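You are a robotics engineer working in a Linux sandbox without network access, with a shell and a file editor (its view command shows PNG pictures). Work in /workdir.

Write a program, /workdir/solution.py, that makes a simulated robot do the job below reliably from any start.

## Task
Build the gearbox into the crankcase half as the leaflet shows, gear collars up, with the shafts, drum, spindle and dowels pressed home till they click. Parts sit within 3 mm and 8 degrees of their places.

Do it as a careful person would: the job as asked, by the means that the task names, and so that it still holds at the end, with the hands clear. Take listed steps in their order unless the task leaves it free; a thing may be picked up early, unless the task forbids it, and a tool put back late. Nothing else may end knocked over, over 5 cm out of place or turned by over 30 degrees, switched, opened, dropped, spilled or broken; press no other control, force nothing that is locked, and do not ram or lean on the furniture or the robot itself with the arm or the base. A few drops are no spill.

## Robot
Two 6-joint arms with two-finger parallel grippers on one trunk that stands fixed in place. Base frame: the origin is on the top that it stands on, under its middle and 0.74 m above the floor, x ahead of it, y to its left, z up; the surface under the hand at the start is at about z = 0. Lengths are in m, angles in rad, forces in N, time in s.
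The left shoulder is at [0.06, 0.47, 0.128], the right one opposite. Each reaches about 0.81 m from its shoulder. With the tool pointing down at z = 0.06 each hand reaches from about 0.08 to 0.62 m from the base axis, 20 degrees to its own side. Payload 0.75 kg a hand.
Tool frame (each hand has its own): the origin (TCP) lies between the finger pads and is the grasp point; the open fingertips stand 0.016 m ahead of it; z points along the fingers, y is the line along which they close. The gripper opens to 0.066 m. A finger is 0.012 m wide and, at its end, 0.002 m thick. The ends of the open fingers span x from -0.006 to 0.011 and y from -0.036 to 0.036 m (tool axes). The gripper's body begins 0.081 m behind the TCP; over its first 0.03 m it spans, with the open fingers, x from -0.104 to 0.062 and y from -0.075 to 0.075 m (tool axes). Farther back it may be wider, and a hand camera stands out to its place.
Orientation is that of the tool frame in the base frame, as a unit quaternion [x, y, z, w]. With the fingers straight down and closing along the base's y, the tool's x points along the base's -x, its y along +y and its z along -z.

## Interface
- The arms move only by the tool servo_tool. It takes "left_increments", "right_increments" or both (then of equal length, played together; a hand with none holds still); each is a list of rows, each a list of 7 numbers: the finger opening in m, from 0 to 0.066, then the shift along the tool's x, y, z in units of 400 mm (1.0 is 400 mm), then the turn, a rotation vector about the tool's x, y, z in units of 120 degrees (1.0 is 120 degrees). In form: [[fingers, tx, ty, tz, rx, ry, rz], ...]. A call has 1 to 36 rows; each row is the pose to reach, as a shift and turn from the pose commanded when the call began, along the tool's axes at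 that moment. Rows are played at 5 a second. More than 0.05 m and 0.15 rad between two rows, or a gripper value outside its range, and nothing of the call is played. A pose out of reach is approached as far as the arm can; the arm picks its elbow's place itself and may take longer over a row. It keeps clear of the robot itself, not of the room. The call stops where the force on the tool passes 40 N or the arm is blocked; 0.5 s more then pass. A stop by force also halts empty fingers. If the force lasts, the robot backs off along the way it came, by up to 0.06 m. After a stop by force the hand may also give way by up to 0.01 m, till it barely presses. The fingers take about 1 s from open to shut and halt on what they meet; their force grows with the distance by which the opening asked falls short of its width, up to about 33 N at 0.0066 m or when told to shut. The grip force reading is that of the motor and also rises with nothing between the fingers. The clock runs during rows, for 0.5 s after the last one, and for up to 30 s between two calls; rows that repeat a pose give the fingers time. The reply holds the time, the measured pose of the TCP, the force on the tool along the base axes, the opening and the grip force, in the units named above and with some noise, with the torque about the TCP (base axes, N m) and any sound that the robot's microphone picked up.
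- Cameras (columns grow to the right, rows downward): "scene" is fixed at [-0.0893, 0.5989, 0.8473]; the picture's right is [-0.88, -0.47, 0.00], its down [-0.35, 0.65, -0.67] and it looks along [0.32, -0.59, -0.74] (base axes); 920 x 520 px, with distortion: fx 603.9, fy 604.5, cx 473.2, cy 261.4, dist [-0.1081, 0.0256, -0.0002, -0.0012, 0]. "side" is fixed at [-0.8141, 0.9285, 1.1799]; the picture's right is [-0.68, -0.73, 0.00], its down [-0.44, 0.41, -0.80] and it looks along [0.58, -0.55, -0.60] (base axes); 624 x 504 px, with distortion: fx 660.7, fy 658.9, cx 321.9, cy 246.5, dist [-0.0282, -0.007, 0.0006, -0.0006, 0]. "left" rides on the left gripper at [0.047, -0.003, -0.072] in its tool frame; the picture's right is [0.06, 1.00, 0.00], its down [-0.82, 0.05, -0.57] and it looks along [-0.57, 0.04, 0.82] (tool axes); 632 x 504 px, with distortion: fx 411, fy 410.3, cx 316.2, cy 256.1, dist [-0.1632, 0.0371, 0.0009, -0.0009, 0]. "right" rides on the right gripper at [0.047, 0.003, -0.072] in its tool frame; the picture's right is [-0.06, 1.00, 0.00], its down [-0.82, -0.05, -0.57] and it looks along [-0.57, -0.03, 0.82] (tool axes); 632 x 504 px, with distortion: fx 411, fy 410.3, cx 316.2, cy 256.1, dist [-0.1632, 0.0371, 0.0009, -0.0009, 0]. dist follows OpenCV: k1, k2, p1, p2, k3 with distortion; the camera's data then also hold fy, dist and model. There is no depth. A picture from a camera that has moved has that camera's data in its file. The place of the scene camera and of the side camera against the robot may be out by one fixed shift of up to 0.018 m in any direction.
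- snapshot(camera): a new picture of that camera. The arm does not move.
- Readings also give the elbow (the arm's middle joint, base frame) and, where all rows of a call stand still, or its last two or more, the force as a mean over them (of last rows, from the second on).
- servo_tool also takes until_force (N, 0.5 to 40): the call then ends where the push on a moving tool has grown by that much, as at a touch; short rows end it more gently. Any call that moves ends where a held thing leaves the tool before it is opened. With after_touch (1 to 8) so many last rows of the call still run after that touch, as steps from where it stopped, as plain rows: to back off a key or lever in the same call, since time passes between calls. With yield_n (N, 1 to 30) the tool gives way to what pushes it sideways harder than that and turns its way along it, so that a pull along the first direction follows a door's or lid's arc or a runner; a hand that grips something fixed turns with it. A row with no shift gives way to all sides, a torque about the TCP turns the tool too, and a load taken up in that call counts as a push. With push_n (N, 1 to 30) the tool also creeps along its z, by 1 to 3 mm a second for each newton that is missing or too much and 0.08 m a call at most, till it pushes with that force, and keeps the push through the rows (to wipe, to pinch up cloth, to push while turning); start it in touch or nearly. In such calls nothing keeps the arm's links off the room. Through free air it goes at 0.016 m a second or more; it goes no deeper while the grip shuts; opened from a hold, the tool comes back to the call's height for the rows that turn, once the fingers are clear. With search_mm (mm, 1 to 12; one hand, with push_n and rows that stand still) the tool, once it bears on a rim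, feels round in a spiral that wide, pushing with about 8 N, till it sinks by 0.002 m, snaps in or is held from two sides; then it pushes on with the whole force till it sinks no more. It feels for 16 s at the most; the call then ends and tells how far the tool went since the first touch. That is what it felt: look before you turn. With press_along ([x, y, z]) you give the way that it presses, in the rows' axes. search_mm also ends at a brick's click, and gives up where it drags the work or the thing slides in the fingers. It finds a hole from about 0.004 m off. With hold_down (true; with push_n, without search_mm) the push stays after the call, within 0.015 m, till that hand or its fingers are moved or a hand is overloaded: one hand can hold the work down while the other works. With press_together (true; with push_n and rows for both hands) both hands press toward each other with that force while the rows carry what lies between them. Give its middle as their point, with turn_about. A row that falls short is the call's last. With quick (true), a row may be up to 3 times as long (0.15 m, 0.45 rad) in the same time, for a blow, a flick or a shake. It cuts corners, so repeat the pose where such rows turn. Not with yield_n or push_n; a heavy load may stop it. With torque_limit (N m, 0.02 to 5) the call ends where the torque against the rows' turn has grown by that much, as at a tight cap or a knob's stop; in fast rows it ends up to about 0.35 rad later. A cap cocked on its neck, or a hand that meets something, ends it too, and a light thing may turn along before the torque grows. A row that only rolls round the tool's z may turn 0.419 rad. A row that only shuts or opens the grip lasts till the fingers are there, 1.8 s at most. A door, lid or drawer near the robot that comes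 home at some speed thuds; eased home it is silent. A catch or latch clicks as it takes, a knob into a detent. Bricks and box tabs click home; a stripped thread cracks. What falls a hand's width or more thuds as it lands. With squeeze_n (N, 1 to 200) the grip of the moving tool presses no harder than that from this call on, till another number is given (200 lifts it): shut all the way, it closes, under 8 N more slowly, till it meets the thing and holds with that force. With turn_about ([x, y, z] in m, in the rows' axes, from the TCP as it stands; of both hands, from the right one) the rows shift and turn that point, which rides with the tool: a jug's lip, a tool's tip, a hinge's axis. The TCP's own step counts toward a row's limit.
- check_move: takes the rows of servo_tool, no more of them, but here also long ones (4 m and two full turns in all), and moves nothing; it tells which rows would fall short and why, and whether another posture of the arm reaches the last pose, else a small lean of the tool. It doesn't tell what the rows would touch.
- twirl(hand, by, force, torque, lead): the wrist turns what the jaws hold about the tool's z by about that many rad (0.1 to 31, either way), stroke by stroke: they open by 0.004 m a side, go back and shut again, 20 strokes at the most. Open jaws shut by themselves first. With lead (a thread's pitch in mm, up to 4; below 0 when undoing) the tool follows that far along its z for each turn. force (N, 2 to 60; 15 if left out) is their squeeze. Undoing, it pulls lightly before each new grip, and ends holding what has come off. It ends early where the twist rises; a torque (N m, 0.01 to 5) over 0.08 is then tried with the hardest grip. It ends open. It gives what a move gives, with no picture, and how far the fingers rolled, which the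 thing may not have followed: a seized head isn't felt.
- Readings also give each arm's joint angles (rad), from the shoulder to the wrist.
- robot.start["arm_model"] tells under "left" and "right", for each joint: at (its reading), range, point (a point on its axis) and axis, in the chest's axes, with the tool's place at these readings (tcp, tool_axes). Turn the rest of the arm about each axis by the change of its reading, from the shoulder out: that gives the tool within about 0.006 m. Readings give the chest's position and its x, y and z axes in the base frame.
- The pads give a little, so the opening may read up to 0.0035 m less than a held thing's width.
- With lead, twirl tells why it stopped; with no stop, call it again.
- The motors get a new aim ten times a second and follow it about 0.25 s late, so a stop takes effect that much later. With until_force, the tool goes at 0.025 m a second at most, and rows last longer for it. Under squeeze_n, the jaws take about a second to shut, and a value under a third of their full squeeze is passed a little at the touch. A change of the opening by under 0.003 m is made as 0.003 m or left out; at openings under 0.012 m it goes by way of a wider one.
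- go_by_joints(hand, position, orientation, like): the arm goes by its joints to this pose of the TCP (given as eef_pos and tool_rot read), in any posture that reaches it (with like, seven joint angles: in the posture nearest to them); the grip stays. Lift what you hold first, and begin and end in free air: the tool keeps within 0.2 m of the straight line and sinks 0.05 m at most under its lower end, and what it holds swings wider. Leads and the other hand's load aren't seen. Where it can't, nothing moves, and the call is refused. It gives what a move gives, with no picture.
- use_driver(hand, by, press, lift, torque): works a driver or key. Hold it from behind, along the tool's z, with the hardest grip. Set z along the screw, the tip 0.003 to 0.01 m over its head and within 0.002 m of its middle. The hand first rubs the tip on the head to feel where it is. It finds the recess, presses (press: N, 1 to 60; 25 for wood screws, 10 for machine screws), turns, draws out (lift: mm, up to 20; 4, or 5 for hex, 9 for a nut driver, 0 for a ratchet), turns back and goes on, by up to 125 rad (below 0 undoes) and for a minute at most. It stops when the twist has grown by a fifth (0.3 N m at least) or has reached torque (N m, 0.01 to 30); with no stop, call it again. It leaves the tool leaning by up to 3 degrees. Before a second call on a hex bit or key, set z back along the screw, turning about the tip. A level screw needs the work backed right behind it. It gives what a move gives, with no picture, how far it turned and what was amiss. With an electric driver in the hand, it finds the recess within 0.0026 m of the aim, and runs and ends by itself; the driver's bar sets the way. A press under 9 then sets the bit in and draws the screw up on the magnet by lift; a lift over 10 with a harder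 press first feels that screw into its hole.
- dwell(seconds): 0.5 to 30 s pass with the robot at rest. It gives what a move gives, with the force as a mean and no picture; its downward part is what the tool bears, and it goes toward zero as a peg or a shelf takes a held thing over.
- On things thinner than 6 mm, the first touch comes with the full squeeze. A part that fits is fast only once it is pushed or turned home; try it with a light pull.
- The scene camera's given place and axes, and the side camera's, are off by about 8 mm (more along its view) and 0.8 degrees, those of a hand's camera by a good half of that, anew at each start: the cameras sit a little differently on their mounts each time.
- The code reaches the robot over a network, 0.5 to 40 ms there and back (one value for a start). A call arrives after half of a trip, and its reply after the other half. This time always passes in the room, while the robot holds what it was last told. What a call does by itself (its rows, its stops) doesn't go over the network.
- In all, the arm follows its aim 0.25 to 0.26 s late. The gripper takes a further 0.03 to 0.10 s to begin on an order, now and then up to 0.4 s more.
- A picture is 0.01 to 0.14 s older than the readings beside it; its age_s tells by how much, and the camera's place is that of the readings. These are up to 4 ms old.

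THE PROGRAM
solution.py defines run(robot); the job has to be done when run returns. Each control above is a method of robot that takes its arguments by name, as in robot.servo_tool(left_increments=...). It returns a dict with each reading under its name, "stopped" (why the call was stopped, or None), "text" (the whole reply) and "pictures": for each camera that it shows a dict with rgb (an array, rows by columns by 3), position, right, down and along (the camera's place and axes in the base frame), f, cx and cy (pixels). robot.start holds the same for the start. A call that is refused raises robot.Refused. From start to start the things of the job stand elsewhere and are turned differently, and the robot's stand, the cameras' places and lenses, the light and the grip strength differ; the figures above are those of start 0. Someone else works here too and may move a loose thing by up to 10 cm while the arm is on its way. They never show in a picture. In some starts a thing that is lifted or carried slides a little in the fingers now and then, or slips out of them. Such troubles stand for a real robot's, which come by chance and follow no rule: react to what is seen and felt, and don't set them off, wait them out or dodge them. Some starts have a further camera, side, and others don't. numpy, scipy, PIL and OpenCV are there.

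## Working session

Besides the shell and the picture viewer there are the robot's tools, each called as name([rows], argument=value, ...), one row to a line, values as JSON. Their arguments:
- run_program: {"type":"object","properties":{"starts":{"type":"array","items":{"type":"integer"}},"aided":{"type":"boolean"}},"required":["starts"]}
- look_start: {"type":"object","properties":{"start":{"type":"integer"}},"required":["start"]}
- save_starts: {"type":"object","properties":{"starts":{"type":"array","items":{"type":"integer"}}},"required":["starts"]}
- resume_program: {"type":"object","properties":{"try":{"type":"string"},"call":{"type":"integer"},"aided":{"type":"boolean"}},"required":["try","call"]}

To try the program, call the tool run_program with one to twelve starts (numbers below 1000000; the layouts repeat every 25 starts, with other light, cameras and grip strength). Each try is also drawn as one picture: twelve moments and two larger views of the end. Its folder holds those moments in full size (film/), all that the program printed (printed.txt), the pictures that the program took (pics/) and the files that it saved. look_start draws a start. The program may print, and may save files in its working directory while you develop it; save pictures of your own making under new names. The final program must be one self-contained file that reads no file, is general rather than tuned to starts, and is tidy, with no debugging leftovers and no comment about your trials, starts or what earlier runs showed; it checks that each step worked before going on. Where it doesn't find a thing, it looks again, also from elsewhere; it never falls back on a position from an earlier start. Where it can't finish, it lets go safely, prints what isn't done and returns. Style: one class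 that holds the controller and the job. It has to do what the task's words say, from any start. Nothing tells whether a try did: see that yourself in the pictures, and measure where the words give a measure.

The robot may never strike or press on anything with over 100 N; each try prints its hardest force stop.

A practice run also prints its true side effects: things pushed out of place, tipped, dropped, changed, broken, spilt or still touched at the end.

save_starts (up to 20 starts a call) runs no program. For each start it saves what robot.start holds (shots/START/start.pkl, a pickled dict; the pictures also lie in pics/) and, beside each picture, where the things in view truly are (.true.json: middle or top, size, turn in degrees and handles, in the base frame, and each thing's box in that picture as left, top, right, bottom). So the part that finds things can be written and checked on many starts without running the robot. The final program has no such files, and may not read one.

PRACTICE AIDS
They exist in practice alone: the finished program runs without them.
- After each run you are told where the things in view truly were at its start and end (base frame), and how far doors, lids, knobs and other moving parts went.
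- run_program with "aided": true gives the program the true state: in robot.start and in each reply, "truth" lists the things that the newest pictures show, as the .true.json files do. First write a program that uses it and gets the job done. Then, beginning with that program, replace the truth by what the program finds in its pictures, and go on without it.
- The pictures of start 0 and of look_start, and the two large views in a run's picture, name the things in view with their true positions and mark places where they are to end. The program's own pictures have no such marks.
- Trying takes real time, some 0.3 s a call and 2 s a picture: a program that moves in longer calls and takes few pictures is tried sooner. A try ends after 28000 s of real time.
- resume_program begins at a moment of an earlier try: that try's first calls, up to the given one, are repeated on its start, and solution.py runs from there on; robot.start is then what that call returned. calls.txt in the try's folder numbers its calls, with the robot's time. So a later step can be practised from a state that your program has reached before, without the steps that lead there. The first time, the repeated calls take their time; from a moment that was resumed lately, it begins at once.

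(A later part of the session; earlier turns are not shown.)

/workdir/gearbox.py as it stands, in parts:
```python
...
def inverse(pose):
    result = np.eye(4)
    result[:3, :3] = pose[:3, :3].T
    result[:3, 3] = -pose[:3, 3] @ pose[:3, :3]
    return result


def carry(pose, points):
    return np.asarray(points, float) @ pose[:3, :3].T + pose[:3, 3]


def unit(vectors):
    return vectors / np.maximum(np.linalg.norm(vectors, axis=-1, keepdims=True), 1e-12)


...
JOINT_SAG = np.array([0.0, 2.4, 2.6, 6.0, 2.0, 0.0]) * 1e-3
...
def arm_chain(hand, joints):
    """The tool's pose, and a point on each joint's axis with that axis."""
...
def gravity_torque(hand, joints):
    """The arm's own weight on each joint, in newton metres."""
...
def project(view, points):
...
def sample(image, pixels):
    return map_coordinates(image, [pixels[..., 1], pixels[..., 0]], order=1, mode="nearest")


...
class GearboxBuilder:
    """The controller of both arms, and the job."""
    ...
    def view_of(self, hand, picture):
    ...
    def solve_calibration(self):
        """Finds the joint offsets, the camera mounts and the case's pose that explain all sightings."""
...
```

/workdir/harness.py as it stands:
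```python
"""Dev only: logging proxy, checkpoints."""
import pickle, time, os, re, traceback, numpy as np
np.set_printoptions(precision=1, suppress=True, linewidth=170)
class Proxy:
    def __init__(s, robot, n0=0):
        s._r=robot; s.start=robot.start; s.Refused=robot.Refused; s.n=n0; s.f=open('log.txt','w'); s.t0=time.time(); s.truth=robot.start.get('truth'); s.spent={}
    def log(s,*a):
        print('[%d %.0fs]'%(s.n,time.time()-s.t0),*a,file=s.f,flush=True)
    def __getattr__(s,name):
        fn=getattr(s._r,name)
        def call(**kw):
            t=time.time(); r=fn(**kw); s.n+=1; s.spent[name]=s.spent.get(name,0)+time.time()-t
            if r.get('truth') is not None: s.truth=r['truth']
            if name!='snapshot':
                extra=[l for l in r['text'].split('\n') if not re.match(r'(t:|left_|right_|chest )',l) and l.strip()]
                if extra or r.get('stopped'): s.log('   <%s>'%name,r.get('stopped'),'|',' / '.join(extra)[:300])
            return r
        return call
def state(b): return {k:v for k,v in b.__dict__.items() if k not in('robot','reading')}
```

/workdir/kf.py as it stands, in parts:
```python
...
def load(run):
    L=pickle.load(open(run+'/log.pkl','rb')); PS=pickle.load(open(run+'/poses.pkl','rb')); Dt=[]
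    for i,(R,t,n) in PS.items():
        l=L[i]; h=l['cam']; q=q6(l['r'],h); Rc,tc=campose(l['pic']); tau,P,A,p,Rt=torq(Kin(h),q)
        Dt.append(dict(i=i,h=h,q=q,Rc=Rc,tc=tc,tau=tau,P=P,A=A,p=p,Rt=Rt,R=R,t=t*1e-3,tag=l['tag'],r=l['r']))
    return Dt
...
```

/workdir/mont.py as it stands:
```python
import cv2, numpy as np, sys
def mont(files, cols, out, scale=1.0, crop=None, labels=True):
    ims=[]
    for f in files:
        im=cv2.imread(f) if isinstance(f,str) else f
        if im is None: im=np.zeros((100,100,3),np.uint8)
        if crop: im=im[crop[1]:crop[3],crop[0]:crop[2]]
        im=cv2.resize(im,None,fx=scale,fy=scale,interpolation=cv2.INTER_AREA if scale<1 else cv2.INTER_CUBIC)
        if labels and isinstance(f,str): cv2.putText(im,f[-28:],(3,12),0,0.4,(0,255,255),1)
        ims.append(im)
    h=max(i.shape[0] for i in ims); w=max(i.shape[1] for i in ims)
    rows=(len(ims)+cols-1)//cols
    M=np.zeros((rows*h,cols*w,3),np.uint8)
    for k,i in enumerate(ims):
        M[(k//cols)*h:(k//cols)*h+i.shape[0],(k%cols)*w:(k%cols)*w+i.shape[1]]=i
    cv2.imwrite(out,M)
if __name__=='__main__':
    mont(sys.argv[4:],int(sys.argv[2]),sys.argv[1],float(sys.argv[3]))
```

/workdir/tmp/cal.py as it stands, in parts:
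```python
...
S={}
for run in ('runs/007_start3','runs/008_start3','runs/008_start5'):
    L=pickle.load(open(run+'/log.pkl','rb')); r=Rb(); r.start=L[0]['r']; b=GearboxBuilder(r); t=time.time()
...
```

View /workdir/tmp/m.png

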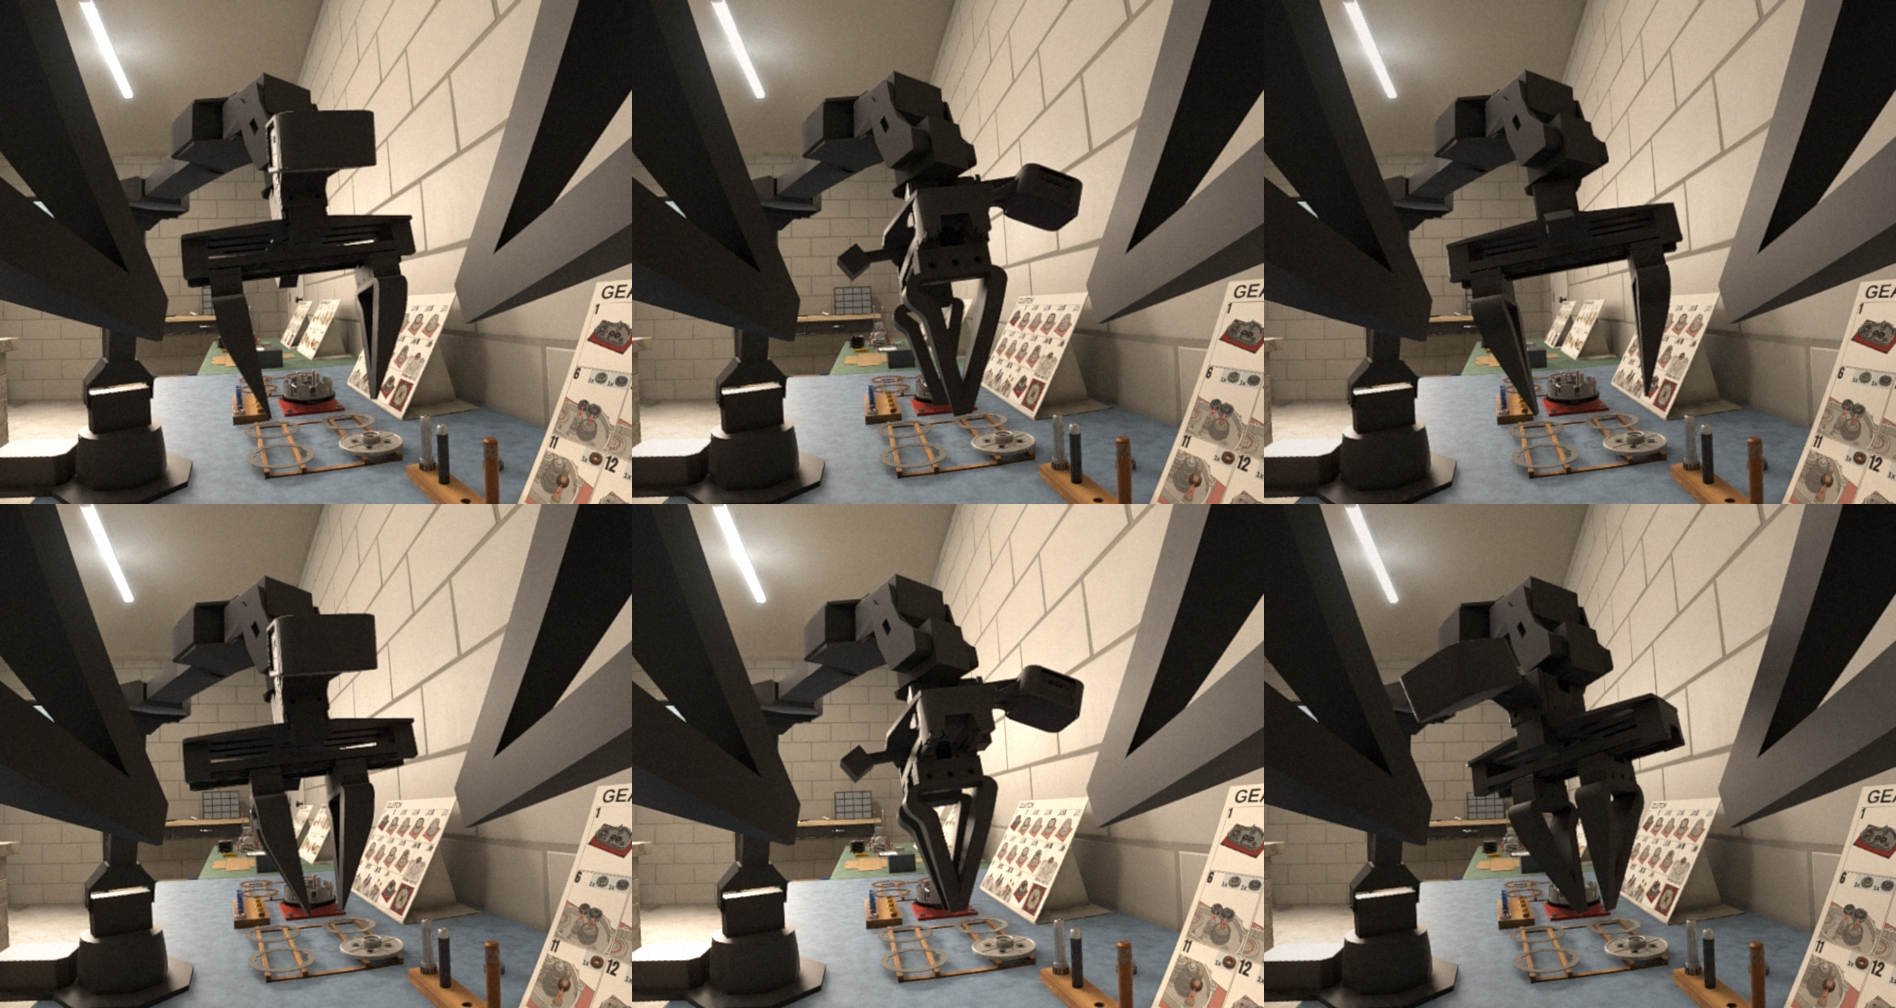

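```bash
cd /workdir; sed -i "s/r'(t:|left_|right_|chest )'/r'(t:|left_|right_|chest |left joints allow|right joints allow)'/" harness.py
cat > tmp/grip.py <<'E'
import sys; sys.path.insert(0,'/workdir')
import pickle
from gearbox import *
from mont import mont
o=pickle.load(open('runs/011_start3/out.pkl','rb')); V=o['views']
def rect(v,plane,c,u0,u1,z0,z1,s):
    us=np.arange(u0,u1,1/s); zs=np.arange(z0,z1,1/s); Zg,U=np.meshgrid(zs,us,indexing='ij')
    P=np.stack([U,np.full_like(U,c),Zg],-1) if plane=='xz' else np.stack([np.full_like(U,c),U,Zg],-1)
    px=project(v,carry(v.other,P)).astype(np.float32); im=cv2.remap(v.rgb[...,::-1].copy(),px[...,0],px[...,1],cv2.INTER_CUBIC)
    im=(255*(im/255.)**.5).astype(np.uint8)
    for u in range(int(np.ceil(u0/20))*20,u1,20): cv2.line(im,(int((u-u0)*s),0),(int((u-u0)*s),9999),(0,200,0),1); cv2.putText(im,str(u),(int((u-u0)*s)+2,12),0,.45,(0,0,255),1)
    for z in range(int(np.ceil(z0/20))*20,z1,20): cv2.line(im,(0,int((z-z0)*s)),(9999,int((z-z0)*s)),(0,200,0),1); cv2.putText(im,str(z),(2,int((z-z0)*s)-2),0,.45,(0,0,255),1)
    return im
for i,v in enumerate(V): print(i,carry(inverse(v.other),v.camera[:3,3]).round(0),v.opening,end='; ')
mont([rect(V[9],'xz',10,-115,75,-230,25,3.4),rect(V[9],'xz',0,-115,75,-230,25,3.4),rect(V[0],'yz',0,-95,95,-230,25,3.4)],3,'tmp/m.png')
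E
python tmp/grip.py
```

```text
0 [-261.  -50.  -17.] 66.10000000000001; 1 [-149. -219.  -17.] 66.10000000000001; 2 [  48. -260.  -16.] 66.10000000000001; 3 [ 219. -146.  -15.] 66.10000000000001; 4 [262. -17. -12.] 66.10000000000001; 5 [-219.  149.  -19.] 66.10000000000001; 6 [-51. 257. -11.] 66.10000000000001; 7 [-260.  -48.  -18.] 19.400000000000002; 8 [-149. -217.  -16.] 19.400000000000002; 9 [  51. -259.  -14.] 19.400000000000002; 10 [ 220. -146.  -15.] 19.400000000000002; 11 [264. -17. -14.] 19.400000000000002; 12 [-221.  147.  -18.] 19.400000000000002; 13 [-52. 258. -16.] 19.400000000000002; 
```

View /workdir/tmp/m.png

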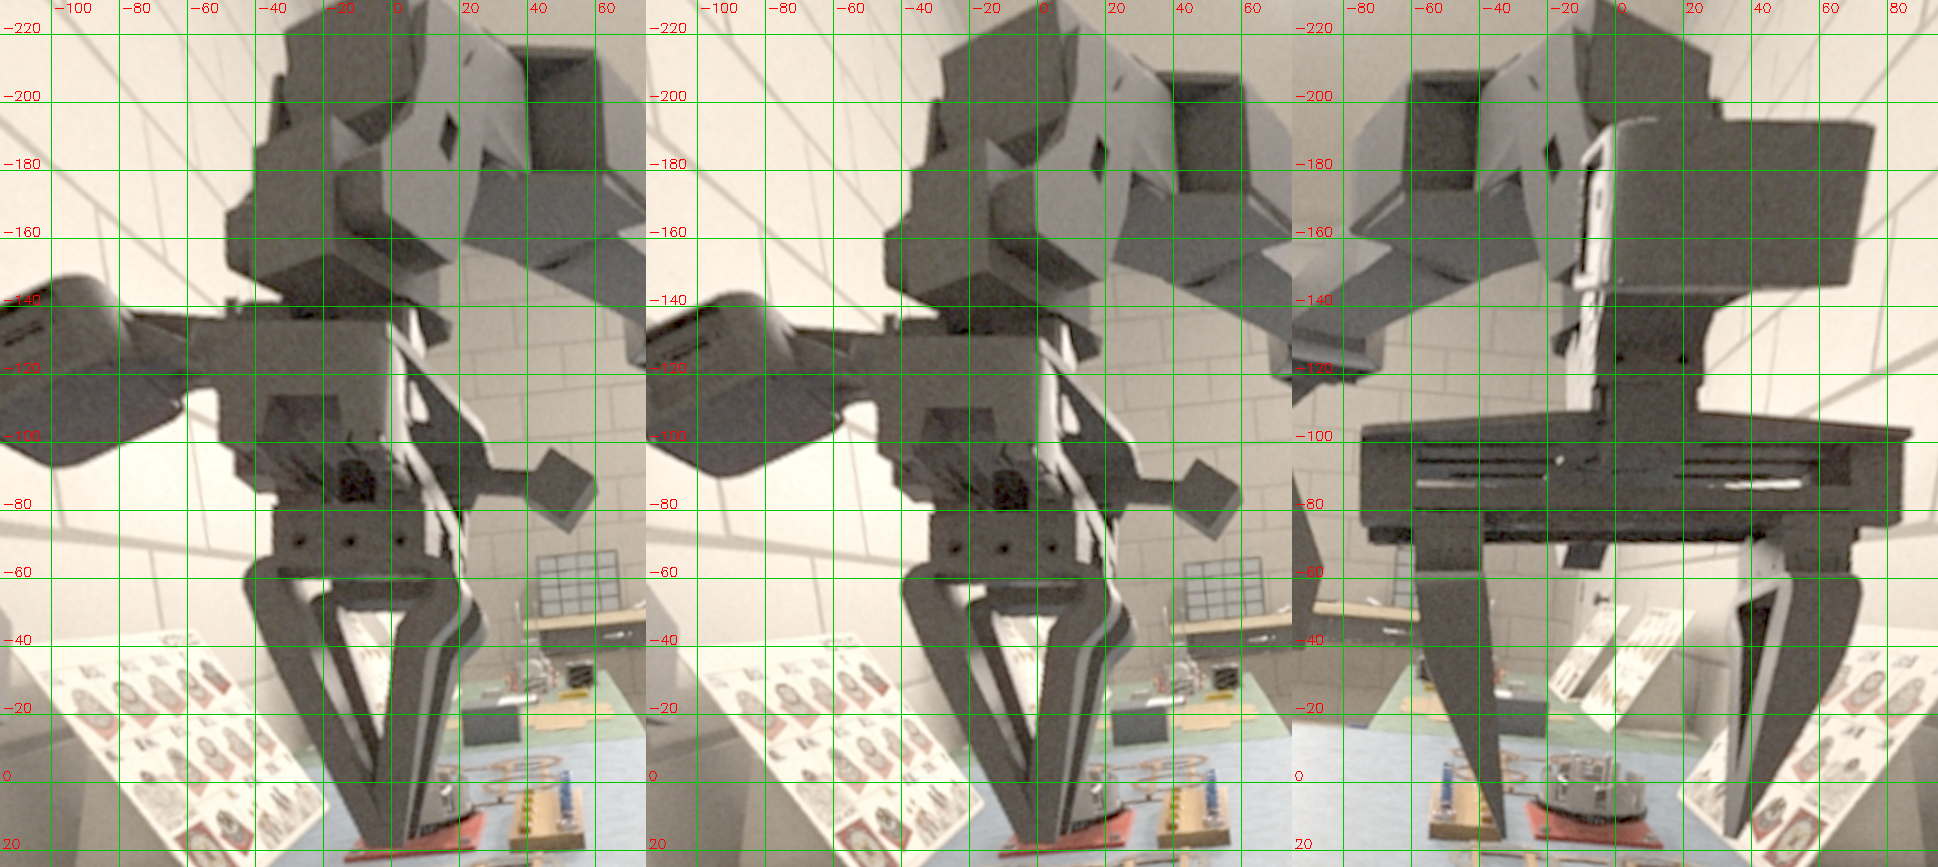

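```bash
cd /workdir; cat > tmp/hull.py <<'E'
import sys; sys.path.insert(0,'/workdir')
import pickle
from gearbox import *
from mont import mont
np.set_printoptions(precision=1,suppress=True,linewidth=170)
o=pickle.load(open('runs/011_start3/out.pkl','rb')); V=o['views']
def dark(v):
    f=v.rgb.astype(float); return cv2.GaussianBlur(((f.max(2)<75)&(f.max(2)-f.min(2)<22)).astype(np.float32),(0,0),.6)
D=[dark(v) for v in V]
ims=[]
for z in (14,8,0,-10,-20,-30,-40,-50,-60,-70):
    xs=np.arange(-50,35,.25); ys=np.arange(-10,40,.25); G=np.stack([*np.meshgrid(xs,ys,indexing='ij')],-1); acc=0
    for v,d in zip(V,D):
        for sg in (1,-1):
            P=np.stack([G[...,0],sg*(G[...,1]+v.opening/2),np.full(G.shape[:2],z)],-1); acc=acc+sample(d,project(v,carry(v.other,P)))
    im=cv2.cvtColor((np.clip(acc-18,0,10)*25).astype(np.uint8),cv2.COLOR_GRAY2BGR)
    for x in range(-50,35,10): cv2.line(im,(0,(x+50)*4),(999,(x+50)*4),(0,0,255) if x==0 else (0,150,0),1)
    for y in range(-10,40,10): cv2.line(im,((y+10)*4,0),((y+10)*4,999),(0,0,255) if y==0 else (0,150,0),1)
    cv2.putText(im,'z=%d'%z,(3,14),0,.5,(0,255,255),1); ims.append(im)
for z in (-75,-82,-90,-100,-115,-130,-145,-160):
    xs=np.arange(-120,80,.6); ys=np.arange(-90,90,.72); G=np.stack([*np.meshgrid(xs,ys,indexing='ij')],-1); acc=0
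    for v,d in zip(V[7:],D[7:]):
        P=np.stack([G[...,0],G[...,1],np.full(G.shape[:2],z)],-1); acc=acc+sample(d,project(v,carry(v.other,P)))
    im=cv2.cvtColor((np.clip(acc-4,0,3)*85).astype(np.uint8),cv2.COLOR_GRAY2BGR)
    for x in range(-120,80,20): cv2.line(im,(0,int((x+120)/.6)),(999,int((x+120)/.6)),(0,0,255) if x==0 else (0,150,0),1)
    for y in range(-80,90,20): cv2.line(im,(int((y+90)/.72),0),(int((y+90)/.72),999),(0,0,255) if y==0 else (0,150,0),1)
    cv2.putText(im,'z=%d'%z,(3,14),0,.5,(0,255,255),1); ims.append(im)
mont(ims,6,'tmp/m.png')
S=o['stiff']; E=np.array([s['qc']-s['q'] for s in S]); T=[]
for s in S:
    tool,p,a=arm_chain('right',s['q']); J=np.r_[np.cross(a,tool[:3,3]-p).T/1000,a.T]; T.append(J.T@np.r_[s['F'],s['M']])
T=np.array(T); print(len(S),np.abs([s['F'] for s in S]).max(0))
for j in range(6):
    c=np.polyfit(E[:,j],T[:,j],1); print(j,c[0].round(1),(-c[1]/c[0]*1e3).round(1),np.std(T[:,j]-np.polyval(c,E[:,j])).round(3),E[:,j].std().round(4),np.std([s['q'][j] for s in S]).round(4))
print(JOINT_SAG*gravity_torque('right',S[0]['q'])*1e3)
E
python tmp/hull.py
```

```text
40 [18.  17.6 14.7]
0 -77.5 1.8 0.211 0.0222 0.0065
1 -198.8 -14.2 2.323 0.0138 0.0038
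2 -225.2 -10.1 1.687 0.0139 0.008
3 -48.8 -2.6 0.211 0.0141 0.0207
4 -79.1 2.5 1.538 0.0166 0.0098
5 -25.4 2.6 0.122 0.011 0.0243
[ 0.  21.8 10.9  0.5  0.6 -0. ]
```

View /workdir/tmp/m.png

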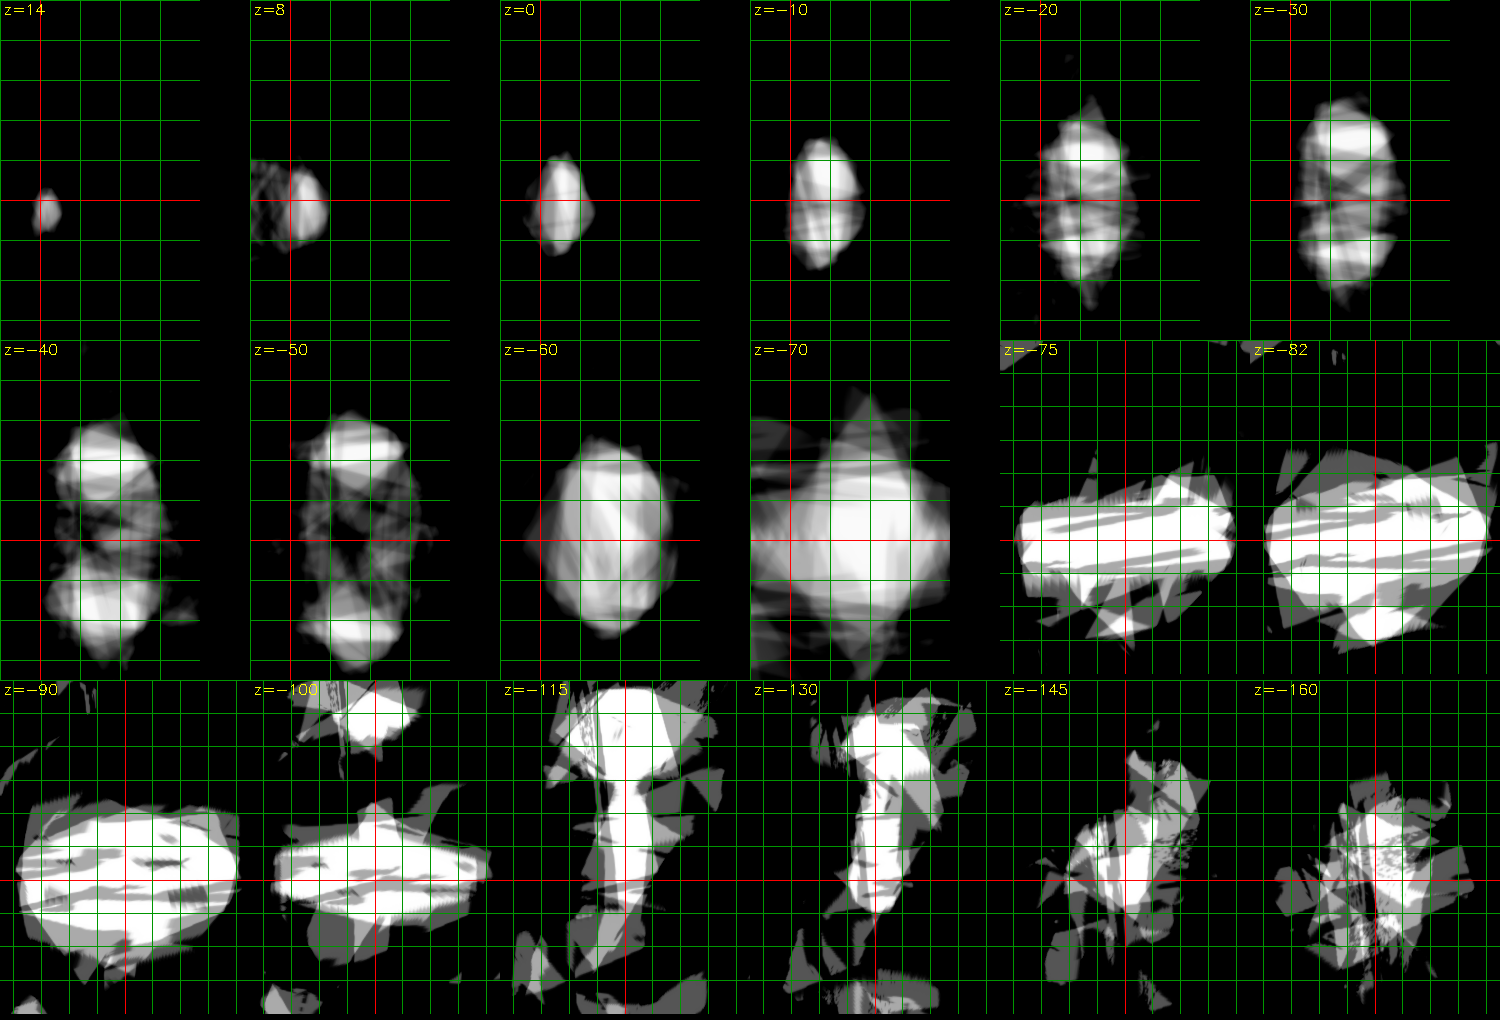

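```bash
cd /workdir; cat > tmp/kp.py <<'E'
import sys; sys.path.insert(0,'/workdir')
import pickle
from gearbox import *
np.set_printoptions(precision=2,suppress=True,linewidth=170)
o=pickle.load(open('runs/011_start3/out.pkl','rb'))
S=o['stiff']; E=np.array([s['qc']-s['q'] for s in S]); T=[];Js=[]
for s in S:
    tool,p,a=arm_chain('right',s['q']); J=np.r_[np.cross(a,tool[:3,3]-p).T/1000,a.T]; T.append(J.T@np.r_[s['F'],s['M']]); Js.append(J)
T=np.array(T); A=np.c_[E,np.ones(len(E))]; c=np.linalg.lstsq(A,-T,rcond=None)[0]; print(c.T,np.std(A@c+T,0)); print(S[0]['q'])
W=np.array([np.r_[s['F'],s['M']] for s in S]); Js=np.array(Js)
for name,f in (('pinv',lambda J:np.linalg.pinv(J[:3].T)),('6x6',lambda J:np.linalg.inv(J.T)[:3])):
    B=np.array([f(J) for J in Js]); A=np.concatenate([B*E[:,None,:],B],2).reshape(-1,12)
    c=np.linalg.lstsq(A,-W[:,:3].ravel(),rcond=1e-5)[0]; print(name,c,np.std((A@c+W[:,:3].ravel()).reshape(-1,3),0))
E
python tmp/kp.py
```

```text
[[ 68.73   1.75  -8.65  13.29   9.12   1.44  -0.19]
 [ -1.56 167.69 156.72  36.93 -73.94 -20.     4.1 ]
 [ -0.99  23.09 215.29  52.51   6.41 -24.35   2.52]
 [  8.96   2.4    0.83  37.29   0.01  15.36   0.08]
 [  0.13 -43.78 103.3   21.24  41.19  -9.35   0.36]
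 [ -4.18  -0.6   -1.22  11.14   0.61  21.96  -0.05]] [0.14 1.12 1.49 0.08 0.74 0.05]
[ 0.94  0.57  1.21 -0.11  1.02  0.29]
pinv [  64.28  205.77  221.87  174.94   98.38    0.      0.48  -41.84   95.37   -7.88 -117.82   -0.  ] [2.12 3.   3.97]
6x6 [  52.18  118.07   99.99 -104.95   -7.9     7.3    15.98   19.51   18.73  -57.53   17.16  -35.32] [3.17 4.44 4.54]
```

```bash
cd /workdir; cat > tmp/v7.py <<'E'
import sys; sys.path.insert(0,'/workdir')
import pickle
from gearbox import *
from mont import mont
class Rb: pass
def load():
    L=pickle.load(open('/workdir/runs/007_start3/log.pkl','rb')); r=Rb(); r.start=L[0]['r']; b=GearboxBuilder(r)
    S=pickle.load(open('/workdir/tmp/sight.pkl','rb')); b.sightings=S['runs/007_start3']+S['runs/008_start3']; b.solve_calibration()
    V=[]
    for l in L:
        b.reading=l['r']; v=b.view_of(l['cam'],l['pic']); del v.channels; V.append(v)
    pickle.dump((V,b.case),open('/workdir/tmp/v7.pkl','wb'))
def plane(v,o,u,w,u0,u1,w0,w1,s,step=10,gamma=.7):
    us=np.arange(u0,u1,1/s); ws=np.arange(w1,w0,-1/s); W,U=np.meshgrid(ws,us,indexing='ij')
    P=np.asarray(o)+U[...,None]*u+W[...,None]*w
    px=project(v,P).astype(np.float32); im=cv2.remap(v.rgb[...,::-1].copy(),px[...,0],px[...,1],cv2.INTER_CUBIC)
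    im=(255*(im/255.)**gamma).astype(np.uint8); g=im.copy()
    for a in range(int(np.ceil(u0/step))*step,int(u1),step): cv2.line(g,(int((a-u0)*s),0),(int((a-u0)*s),9999),(0,255,0),1); cv2.putText(g,str(a),(int((a-u0)*s)+2,12),0,.4,(0,0,255),1)
    for a in range(int(np.ceil(w0/step))*step,int(w1),step): cv2.line(g,(0,int((w1-a)*s)),(9999,int((w1-a)*s)),(0,255,0),1); cv2.putText(g,str(a),(2,int((w1-a)*s)-2),0,.4,(0,0,255),1)
    return cv2.addWeighted(im,.45,g,.55,0)
def facing(v,c,*a,**k):
    d=unit(np.r_[np.asarray(c)[:2]-v.camera[:2,3],0]); return plane(v,[c[0],c[1],0],np.cross(d,Z),Z,*a,**k)
if __name__=='__main__': load()
E
python tmp/v7.py; cat > tmp/a.py <<'E'
from v7 import *
V,case=pickle.load(open('tmp/v7.pkl','rb')); print(case[:3,3])
ims=[]
for i,c in ((23,(168,-218)),(25,(199,-353)),(27,(359,-424)),(51,(234,300)),(52,(251,0)),(55,(145,223)),(48,(234,300)),(49,(234,300))):
    v=V[i]; p=project(v,np.r_[c,8.]); print(i,p.round(),v.camera[:3,3].round())
mont([V[i].rgb[60:330,170:470,::-1].copy() for i in (22,23,24,25,26,27,48,49,50,51,52,53,54,55,19,21,46,42)],6,'tmp/m.png',1.1)
E
PYTHONPATH=tmp python tmp/a.py
```

```text
Traceback (most recent call last):
  File "/workdir/tmp/a.py", line 1, in <module>
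    from v7 import *
  File "/workdir/tmp/v7.py", line 3, in <module>
    from gearbox import *
  File "/workdir/gearbox.py", line 7, in <module>
    import cv2
ModuleNotFoundError: No module named 'cv2'
```

View /workdir/tmp/m.png

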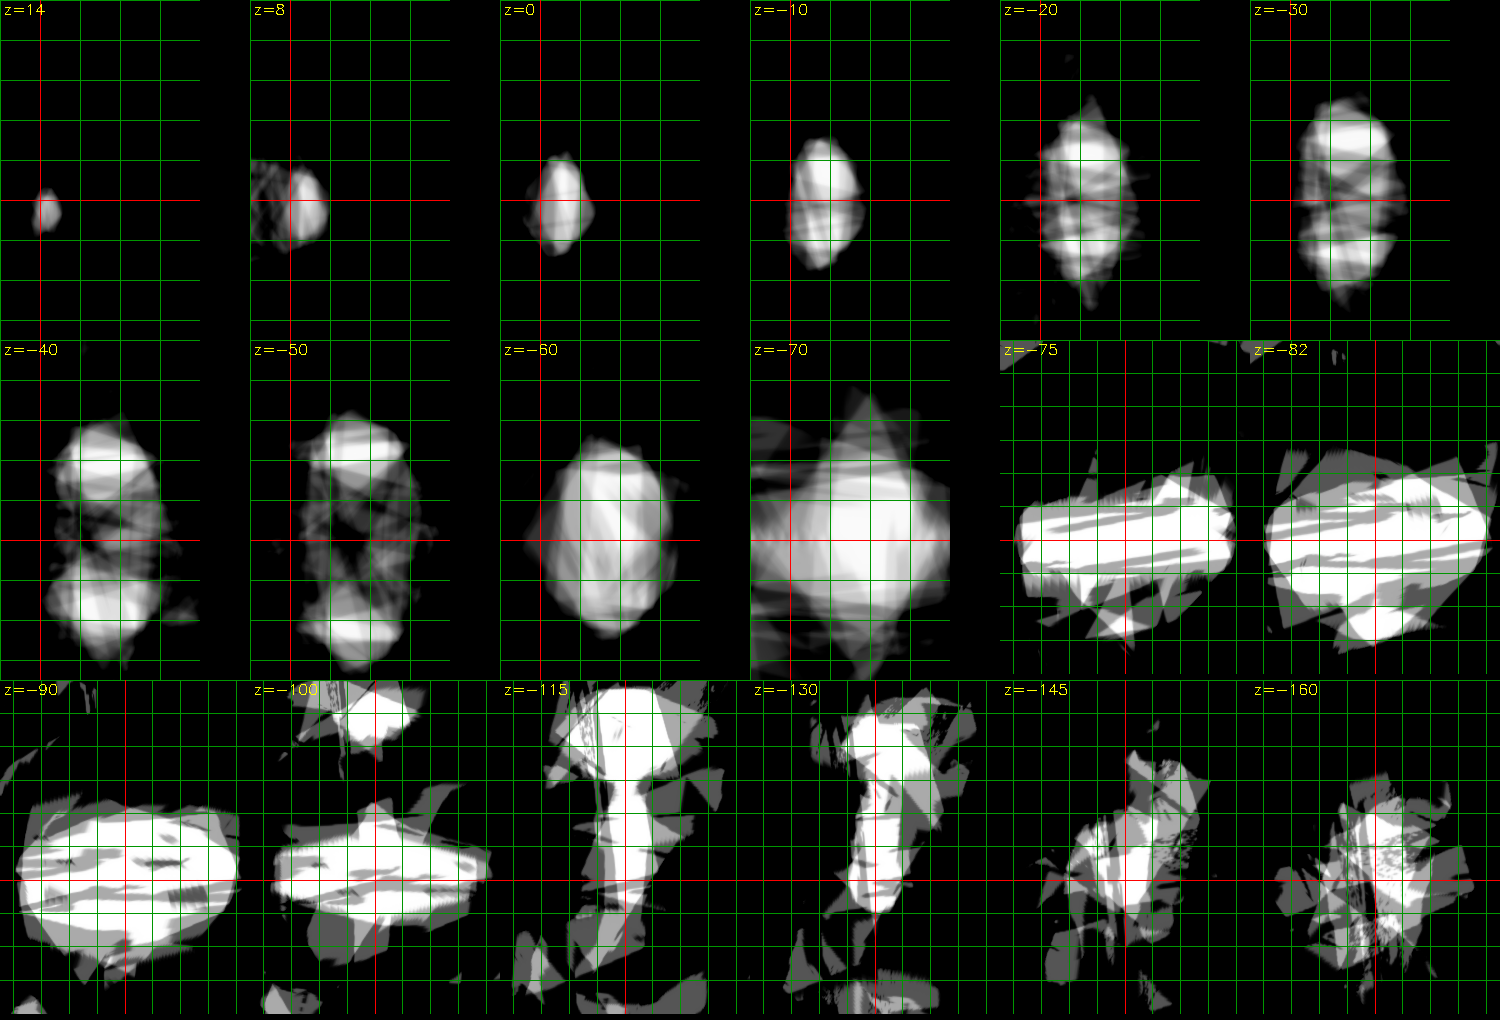

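```bash
cd /workdir; python tmp/a.py | head -1
```

```text
[374.1951303   -1.03888333   0.52394206]
```

View /workdir/tmp/m.png

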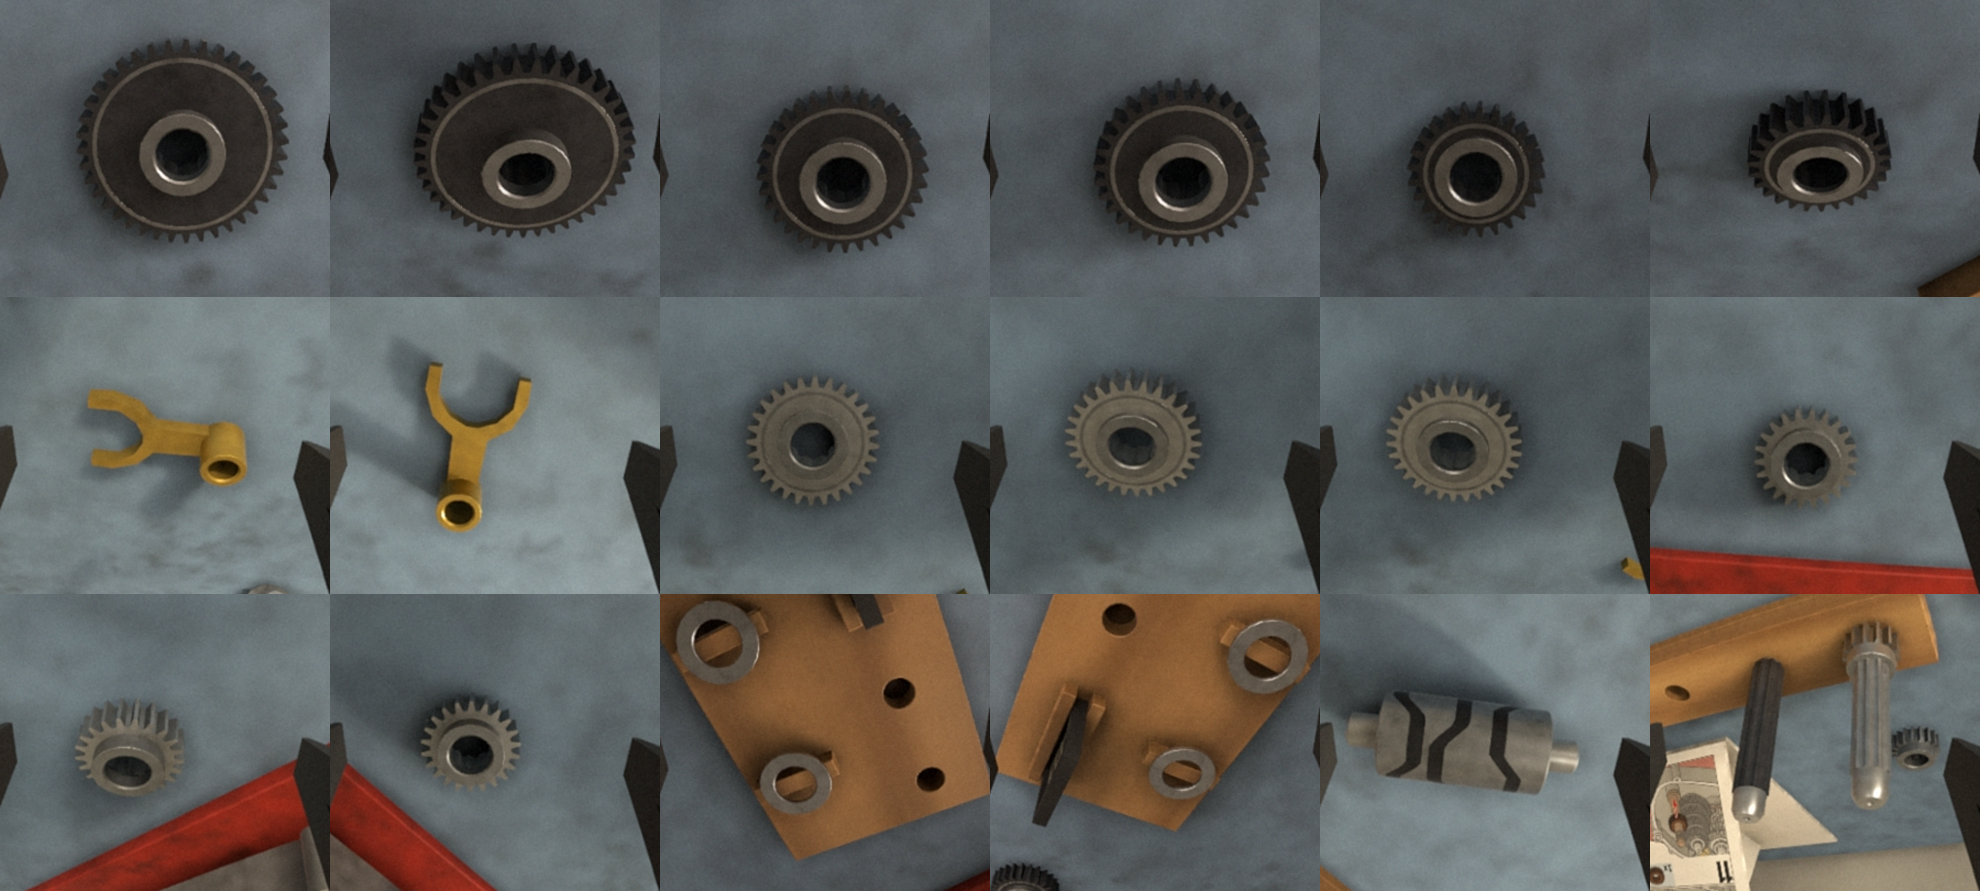

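```bash
cd /workdir; cat > tmp/a.py <<'E'
from v7 import *
V,case=pickle.load(open('tmp/v7.pkl','rb'))
def ax(d): return np.array([np.cos(d*DEG),np.sin(d*DEG),0]),np.array([-np.sin(d*DEG),np.cos(d*DEG),0])
ims=[plane(V[47],[234,300,4],*ax(-140),-35,35,-35,35,7,5),plane(V[49],[234,300,16],*ax(-140),-35,35,-35,35,7,5),
 plane(V[22],[168,-218,16],X,Y,-35,35,-35,35,7,5),plane(V[22],[168,-218,10],X,Y,-35,35,-35,35,7,5),
 plane(V[50],[145,223,13],X,Y,-25,25,-25,25,9.8,5),plane(V[53],[251,0,16],X,Y,-25,25,-25,25,9.8,5),
 plane(V[46],[377,238,15],*ax(-48),-45,45,-45,45,5.4,5),plane(V[19],[413,-295,26],*ax(-101),-25,25,-25,25,9.8,5)]
mont(ims,4,'tmp/m.png')
ims=[facing(V[41],(497,346),-20,20,0,110,6.5,5),facing(V[41],(497,296),-20,20,0,110,6.5,5),facing(V[39],(494,186),-20,20,5,115,6.5,5),facing(V[15],carry(case,[36.5,-19.5,0]),-20,20,5,115,6.5,5),facing(V[54],(251,0),-20,20,-40,70,6.5,5),facing(V[27],(359,-424),-20,20,-40,70,6.5,5),facing(V[48],(234+16,300+13.5),-20,20,-40,70,6.5,5)]
mont(ims,7,'tmp/m2.png')
E
python tmp/a.py
```

```text
(no output)
```

View /workdir/tmp/m.png

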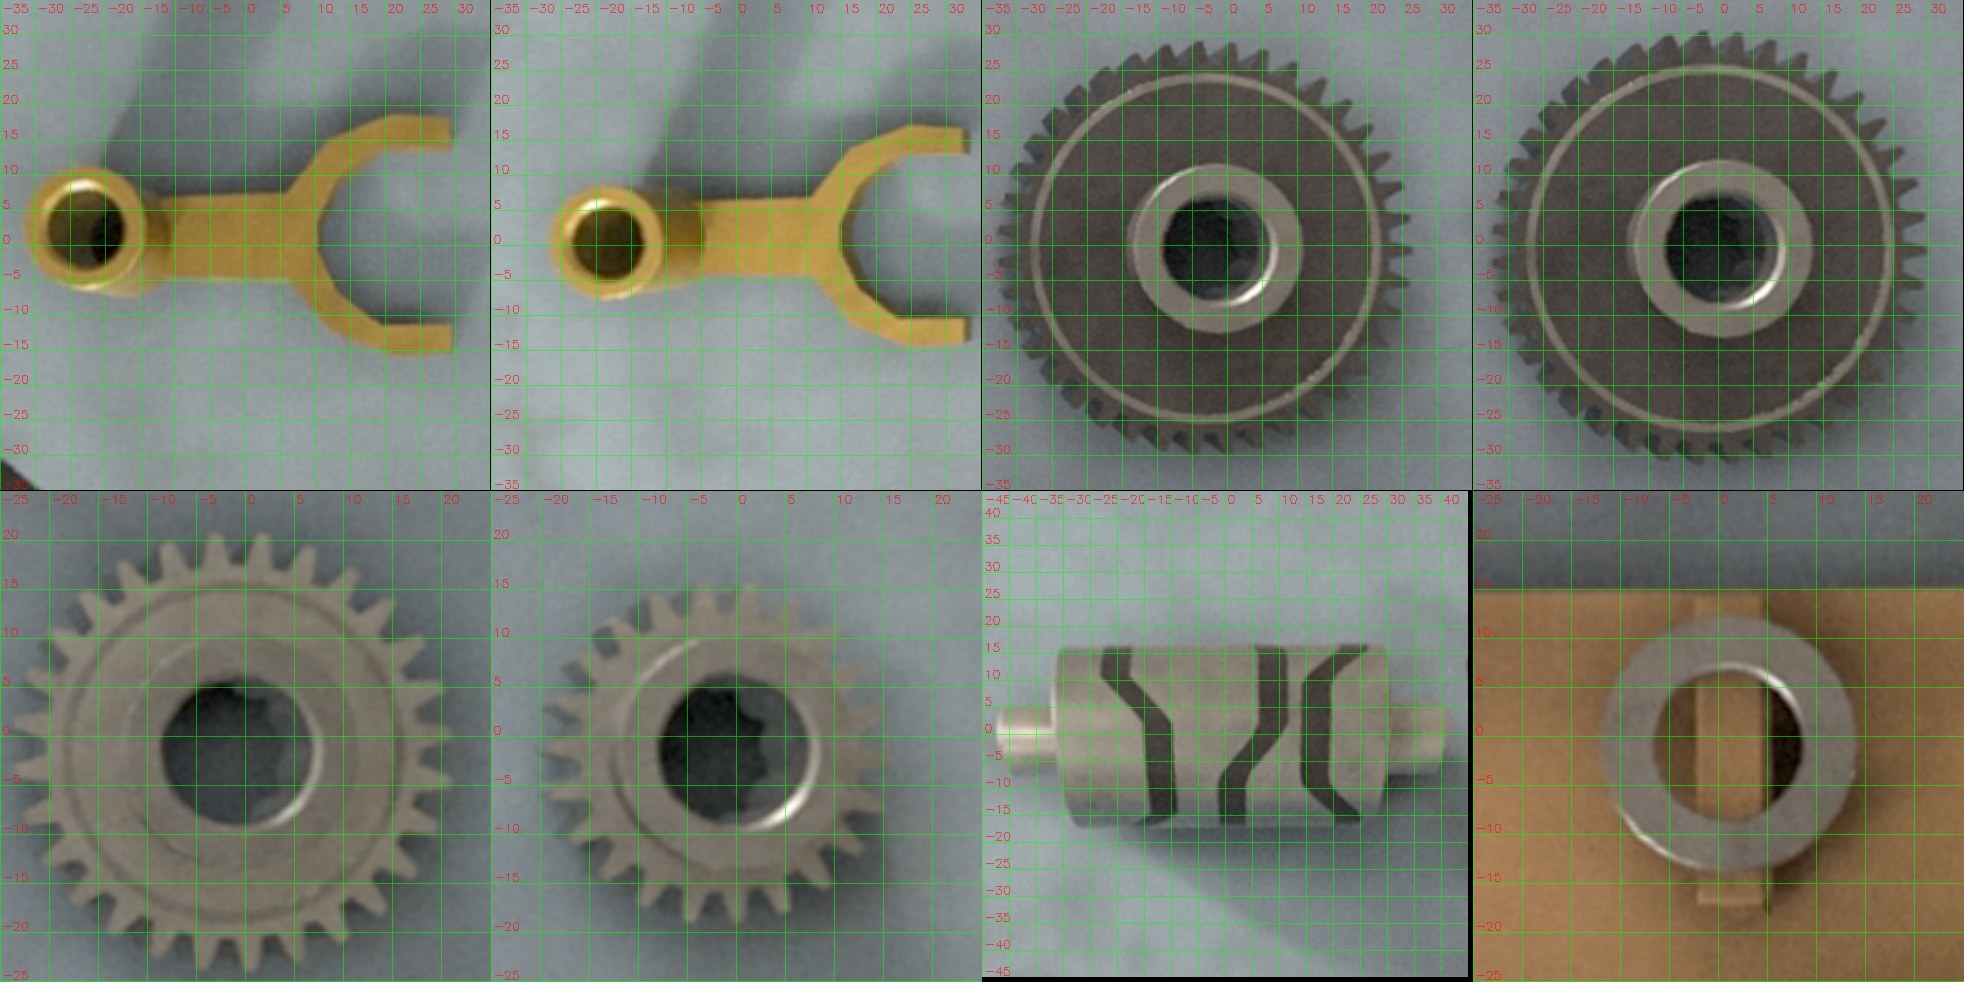

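View /workdir/tmp/m2.png

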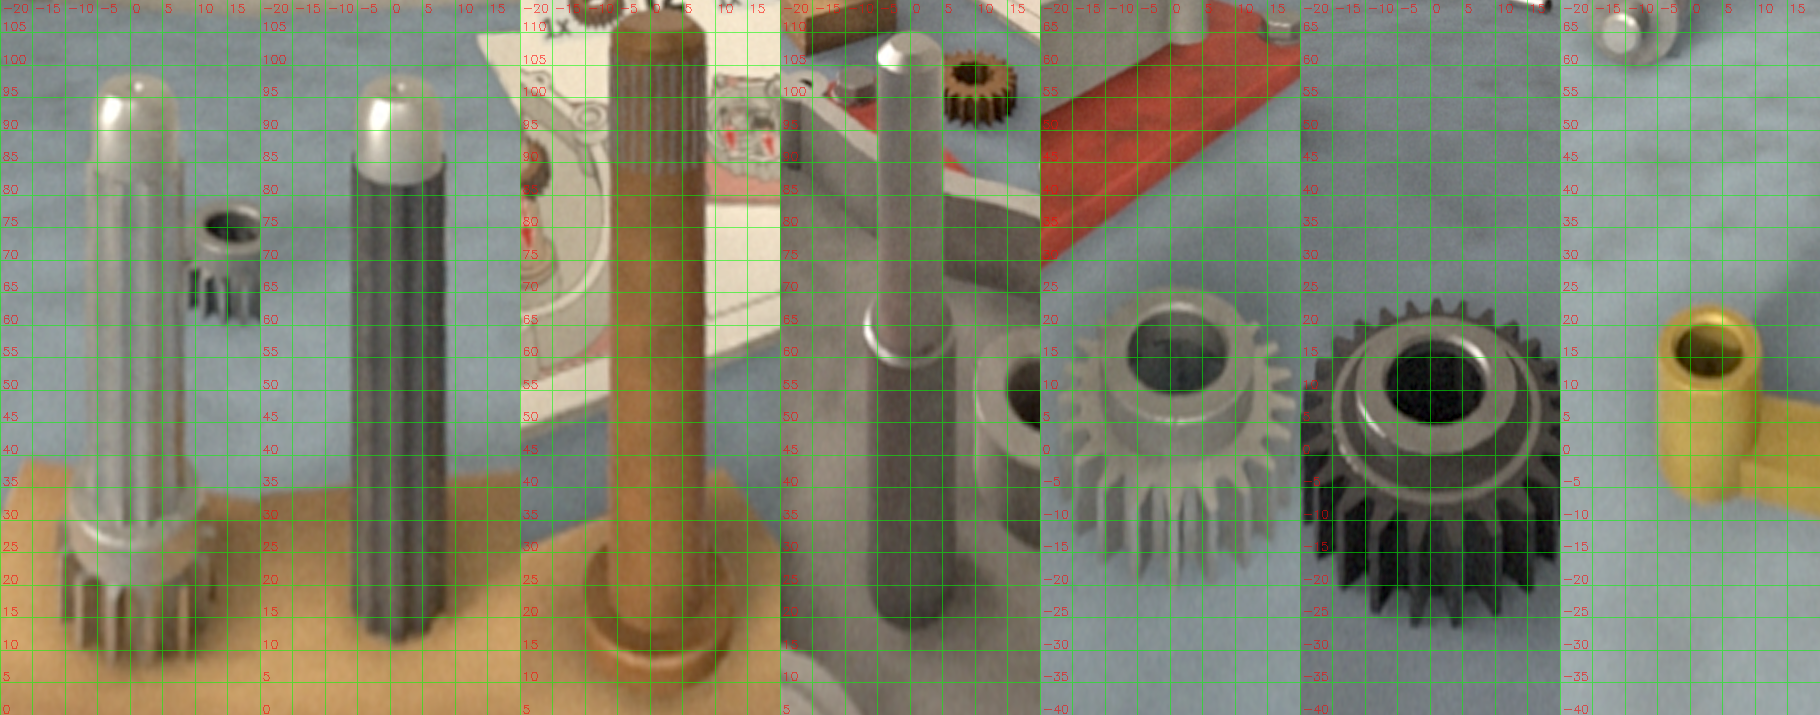

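```bash
cd /workdir; cat > tmp/a.py <<'E'
from v7 import *
V,case=pickle.load(open('tmp/v7.pkl','rb')); o=case[:3,3]; cx,cy=case[:3,0],case[:3,1]
def ax(d): return np.array([np.cos(d*DEG),np.sin(d*DEG),0]),np.array([-np.sin(d*DEG),np.cos(d*DEG),0])
a=plane(V[30],o+[0,0,55],cx,cy,-85,115,-135,135,3.7,10)
eyes=np.array([carry(inverse(case),v.camera[:3,3]) for v in V]); 
good=[i for i in list(range(18))+list(range(28,38)) if (lambda p:(20<p[0]<610)and(15<p[1]<200))(project(V[i],carry(case,[-45,22,45])))]
print([(i,eyes[i].round().tolist()) for i in good])
ims=[plane(V[i],o+[0,0,z],cx,cy,-70,-20,-10,55,5.1,5) for z in (36,42,48) for i in good[:12:3]]
mont(ims,4,'tmp/b.png'); mont([a,cv2.imread('tmp/b.png')],2,'tmp/m.png')
im=cv2.imread('tmp/m.png'); cv2.imwrite('tmp/m.png',np.c_['1',im[:,:740],im[:,1020:]])
ims=[plane(V[18],[400,-270,16],*ax(-101),-70,70,-60,60,4.5,10),plane(V[20],[366,-294,0],ax(-101)[0],Z,-30,30,5,60,9,5),plane(V[38],[495,270,16],*ax(-91),-110,110,-50,50,3,10)]
mont(ims,3,'tmp/m2.png')
E
python tmp/a.py
```

```text
[(0, [-91.0, -30.0, 299.0]), (1, [-74.0, -29.0, 294.0]), (2, [-71.0, -31.0, 290.0]), (7, [-166.0, -33.0, 230.0]), (8, [-68.0, 32.0, 253.0]), (9, [-68.0, 32.0, 254.0]), (13, [-61.0, -114.0, 170.0]), (15, [-22.0, -113.0, 168.0]), (16, [-63.0, -13.0, 217.0]), (28, [-90.0, 28.0, 316.0]), (29, [-89.0, 27.0, 316.0]), (30, [-90.0, 26.0, 315.0]), (31, [-70.0, 46.0, 289.0]), (32, [-59.0, 52.0, 278.0]), (33, [-51.0, 57.0, 275.0]), (34, [-86.0, 135.0, 237.0]), (35, [-175.0, -27.0, 243.0]), (36, [-140.0, -56.0, 255.0]), (37, [-139.0, -57.0, 255.0])]
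```

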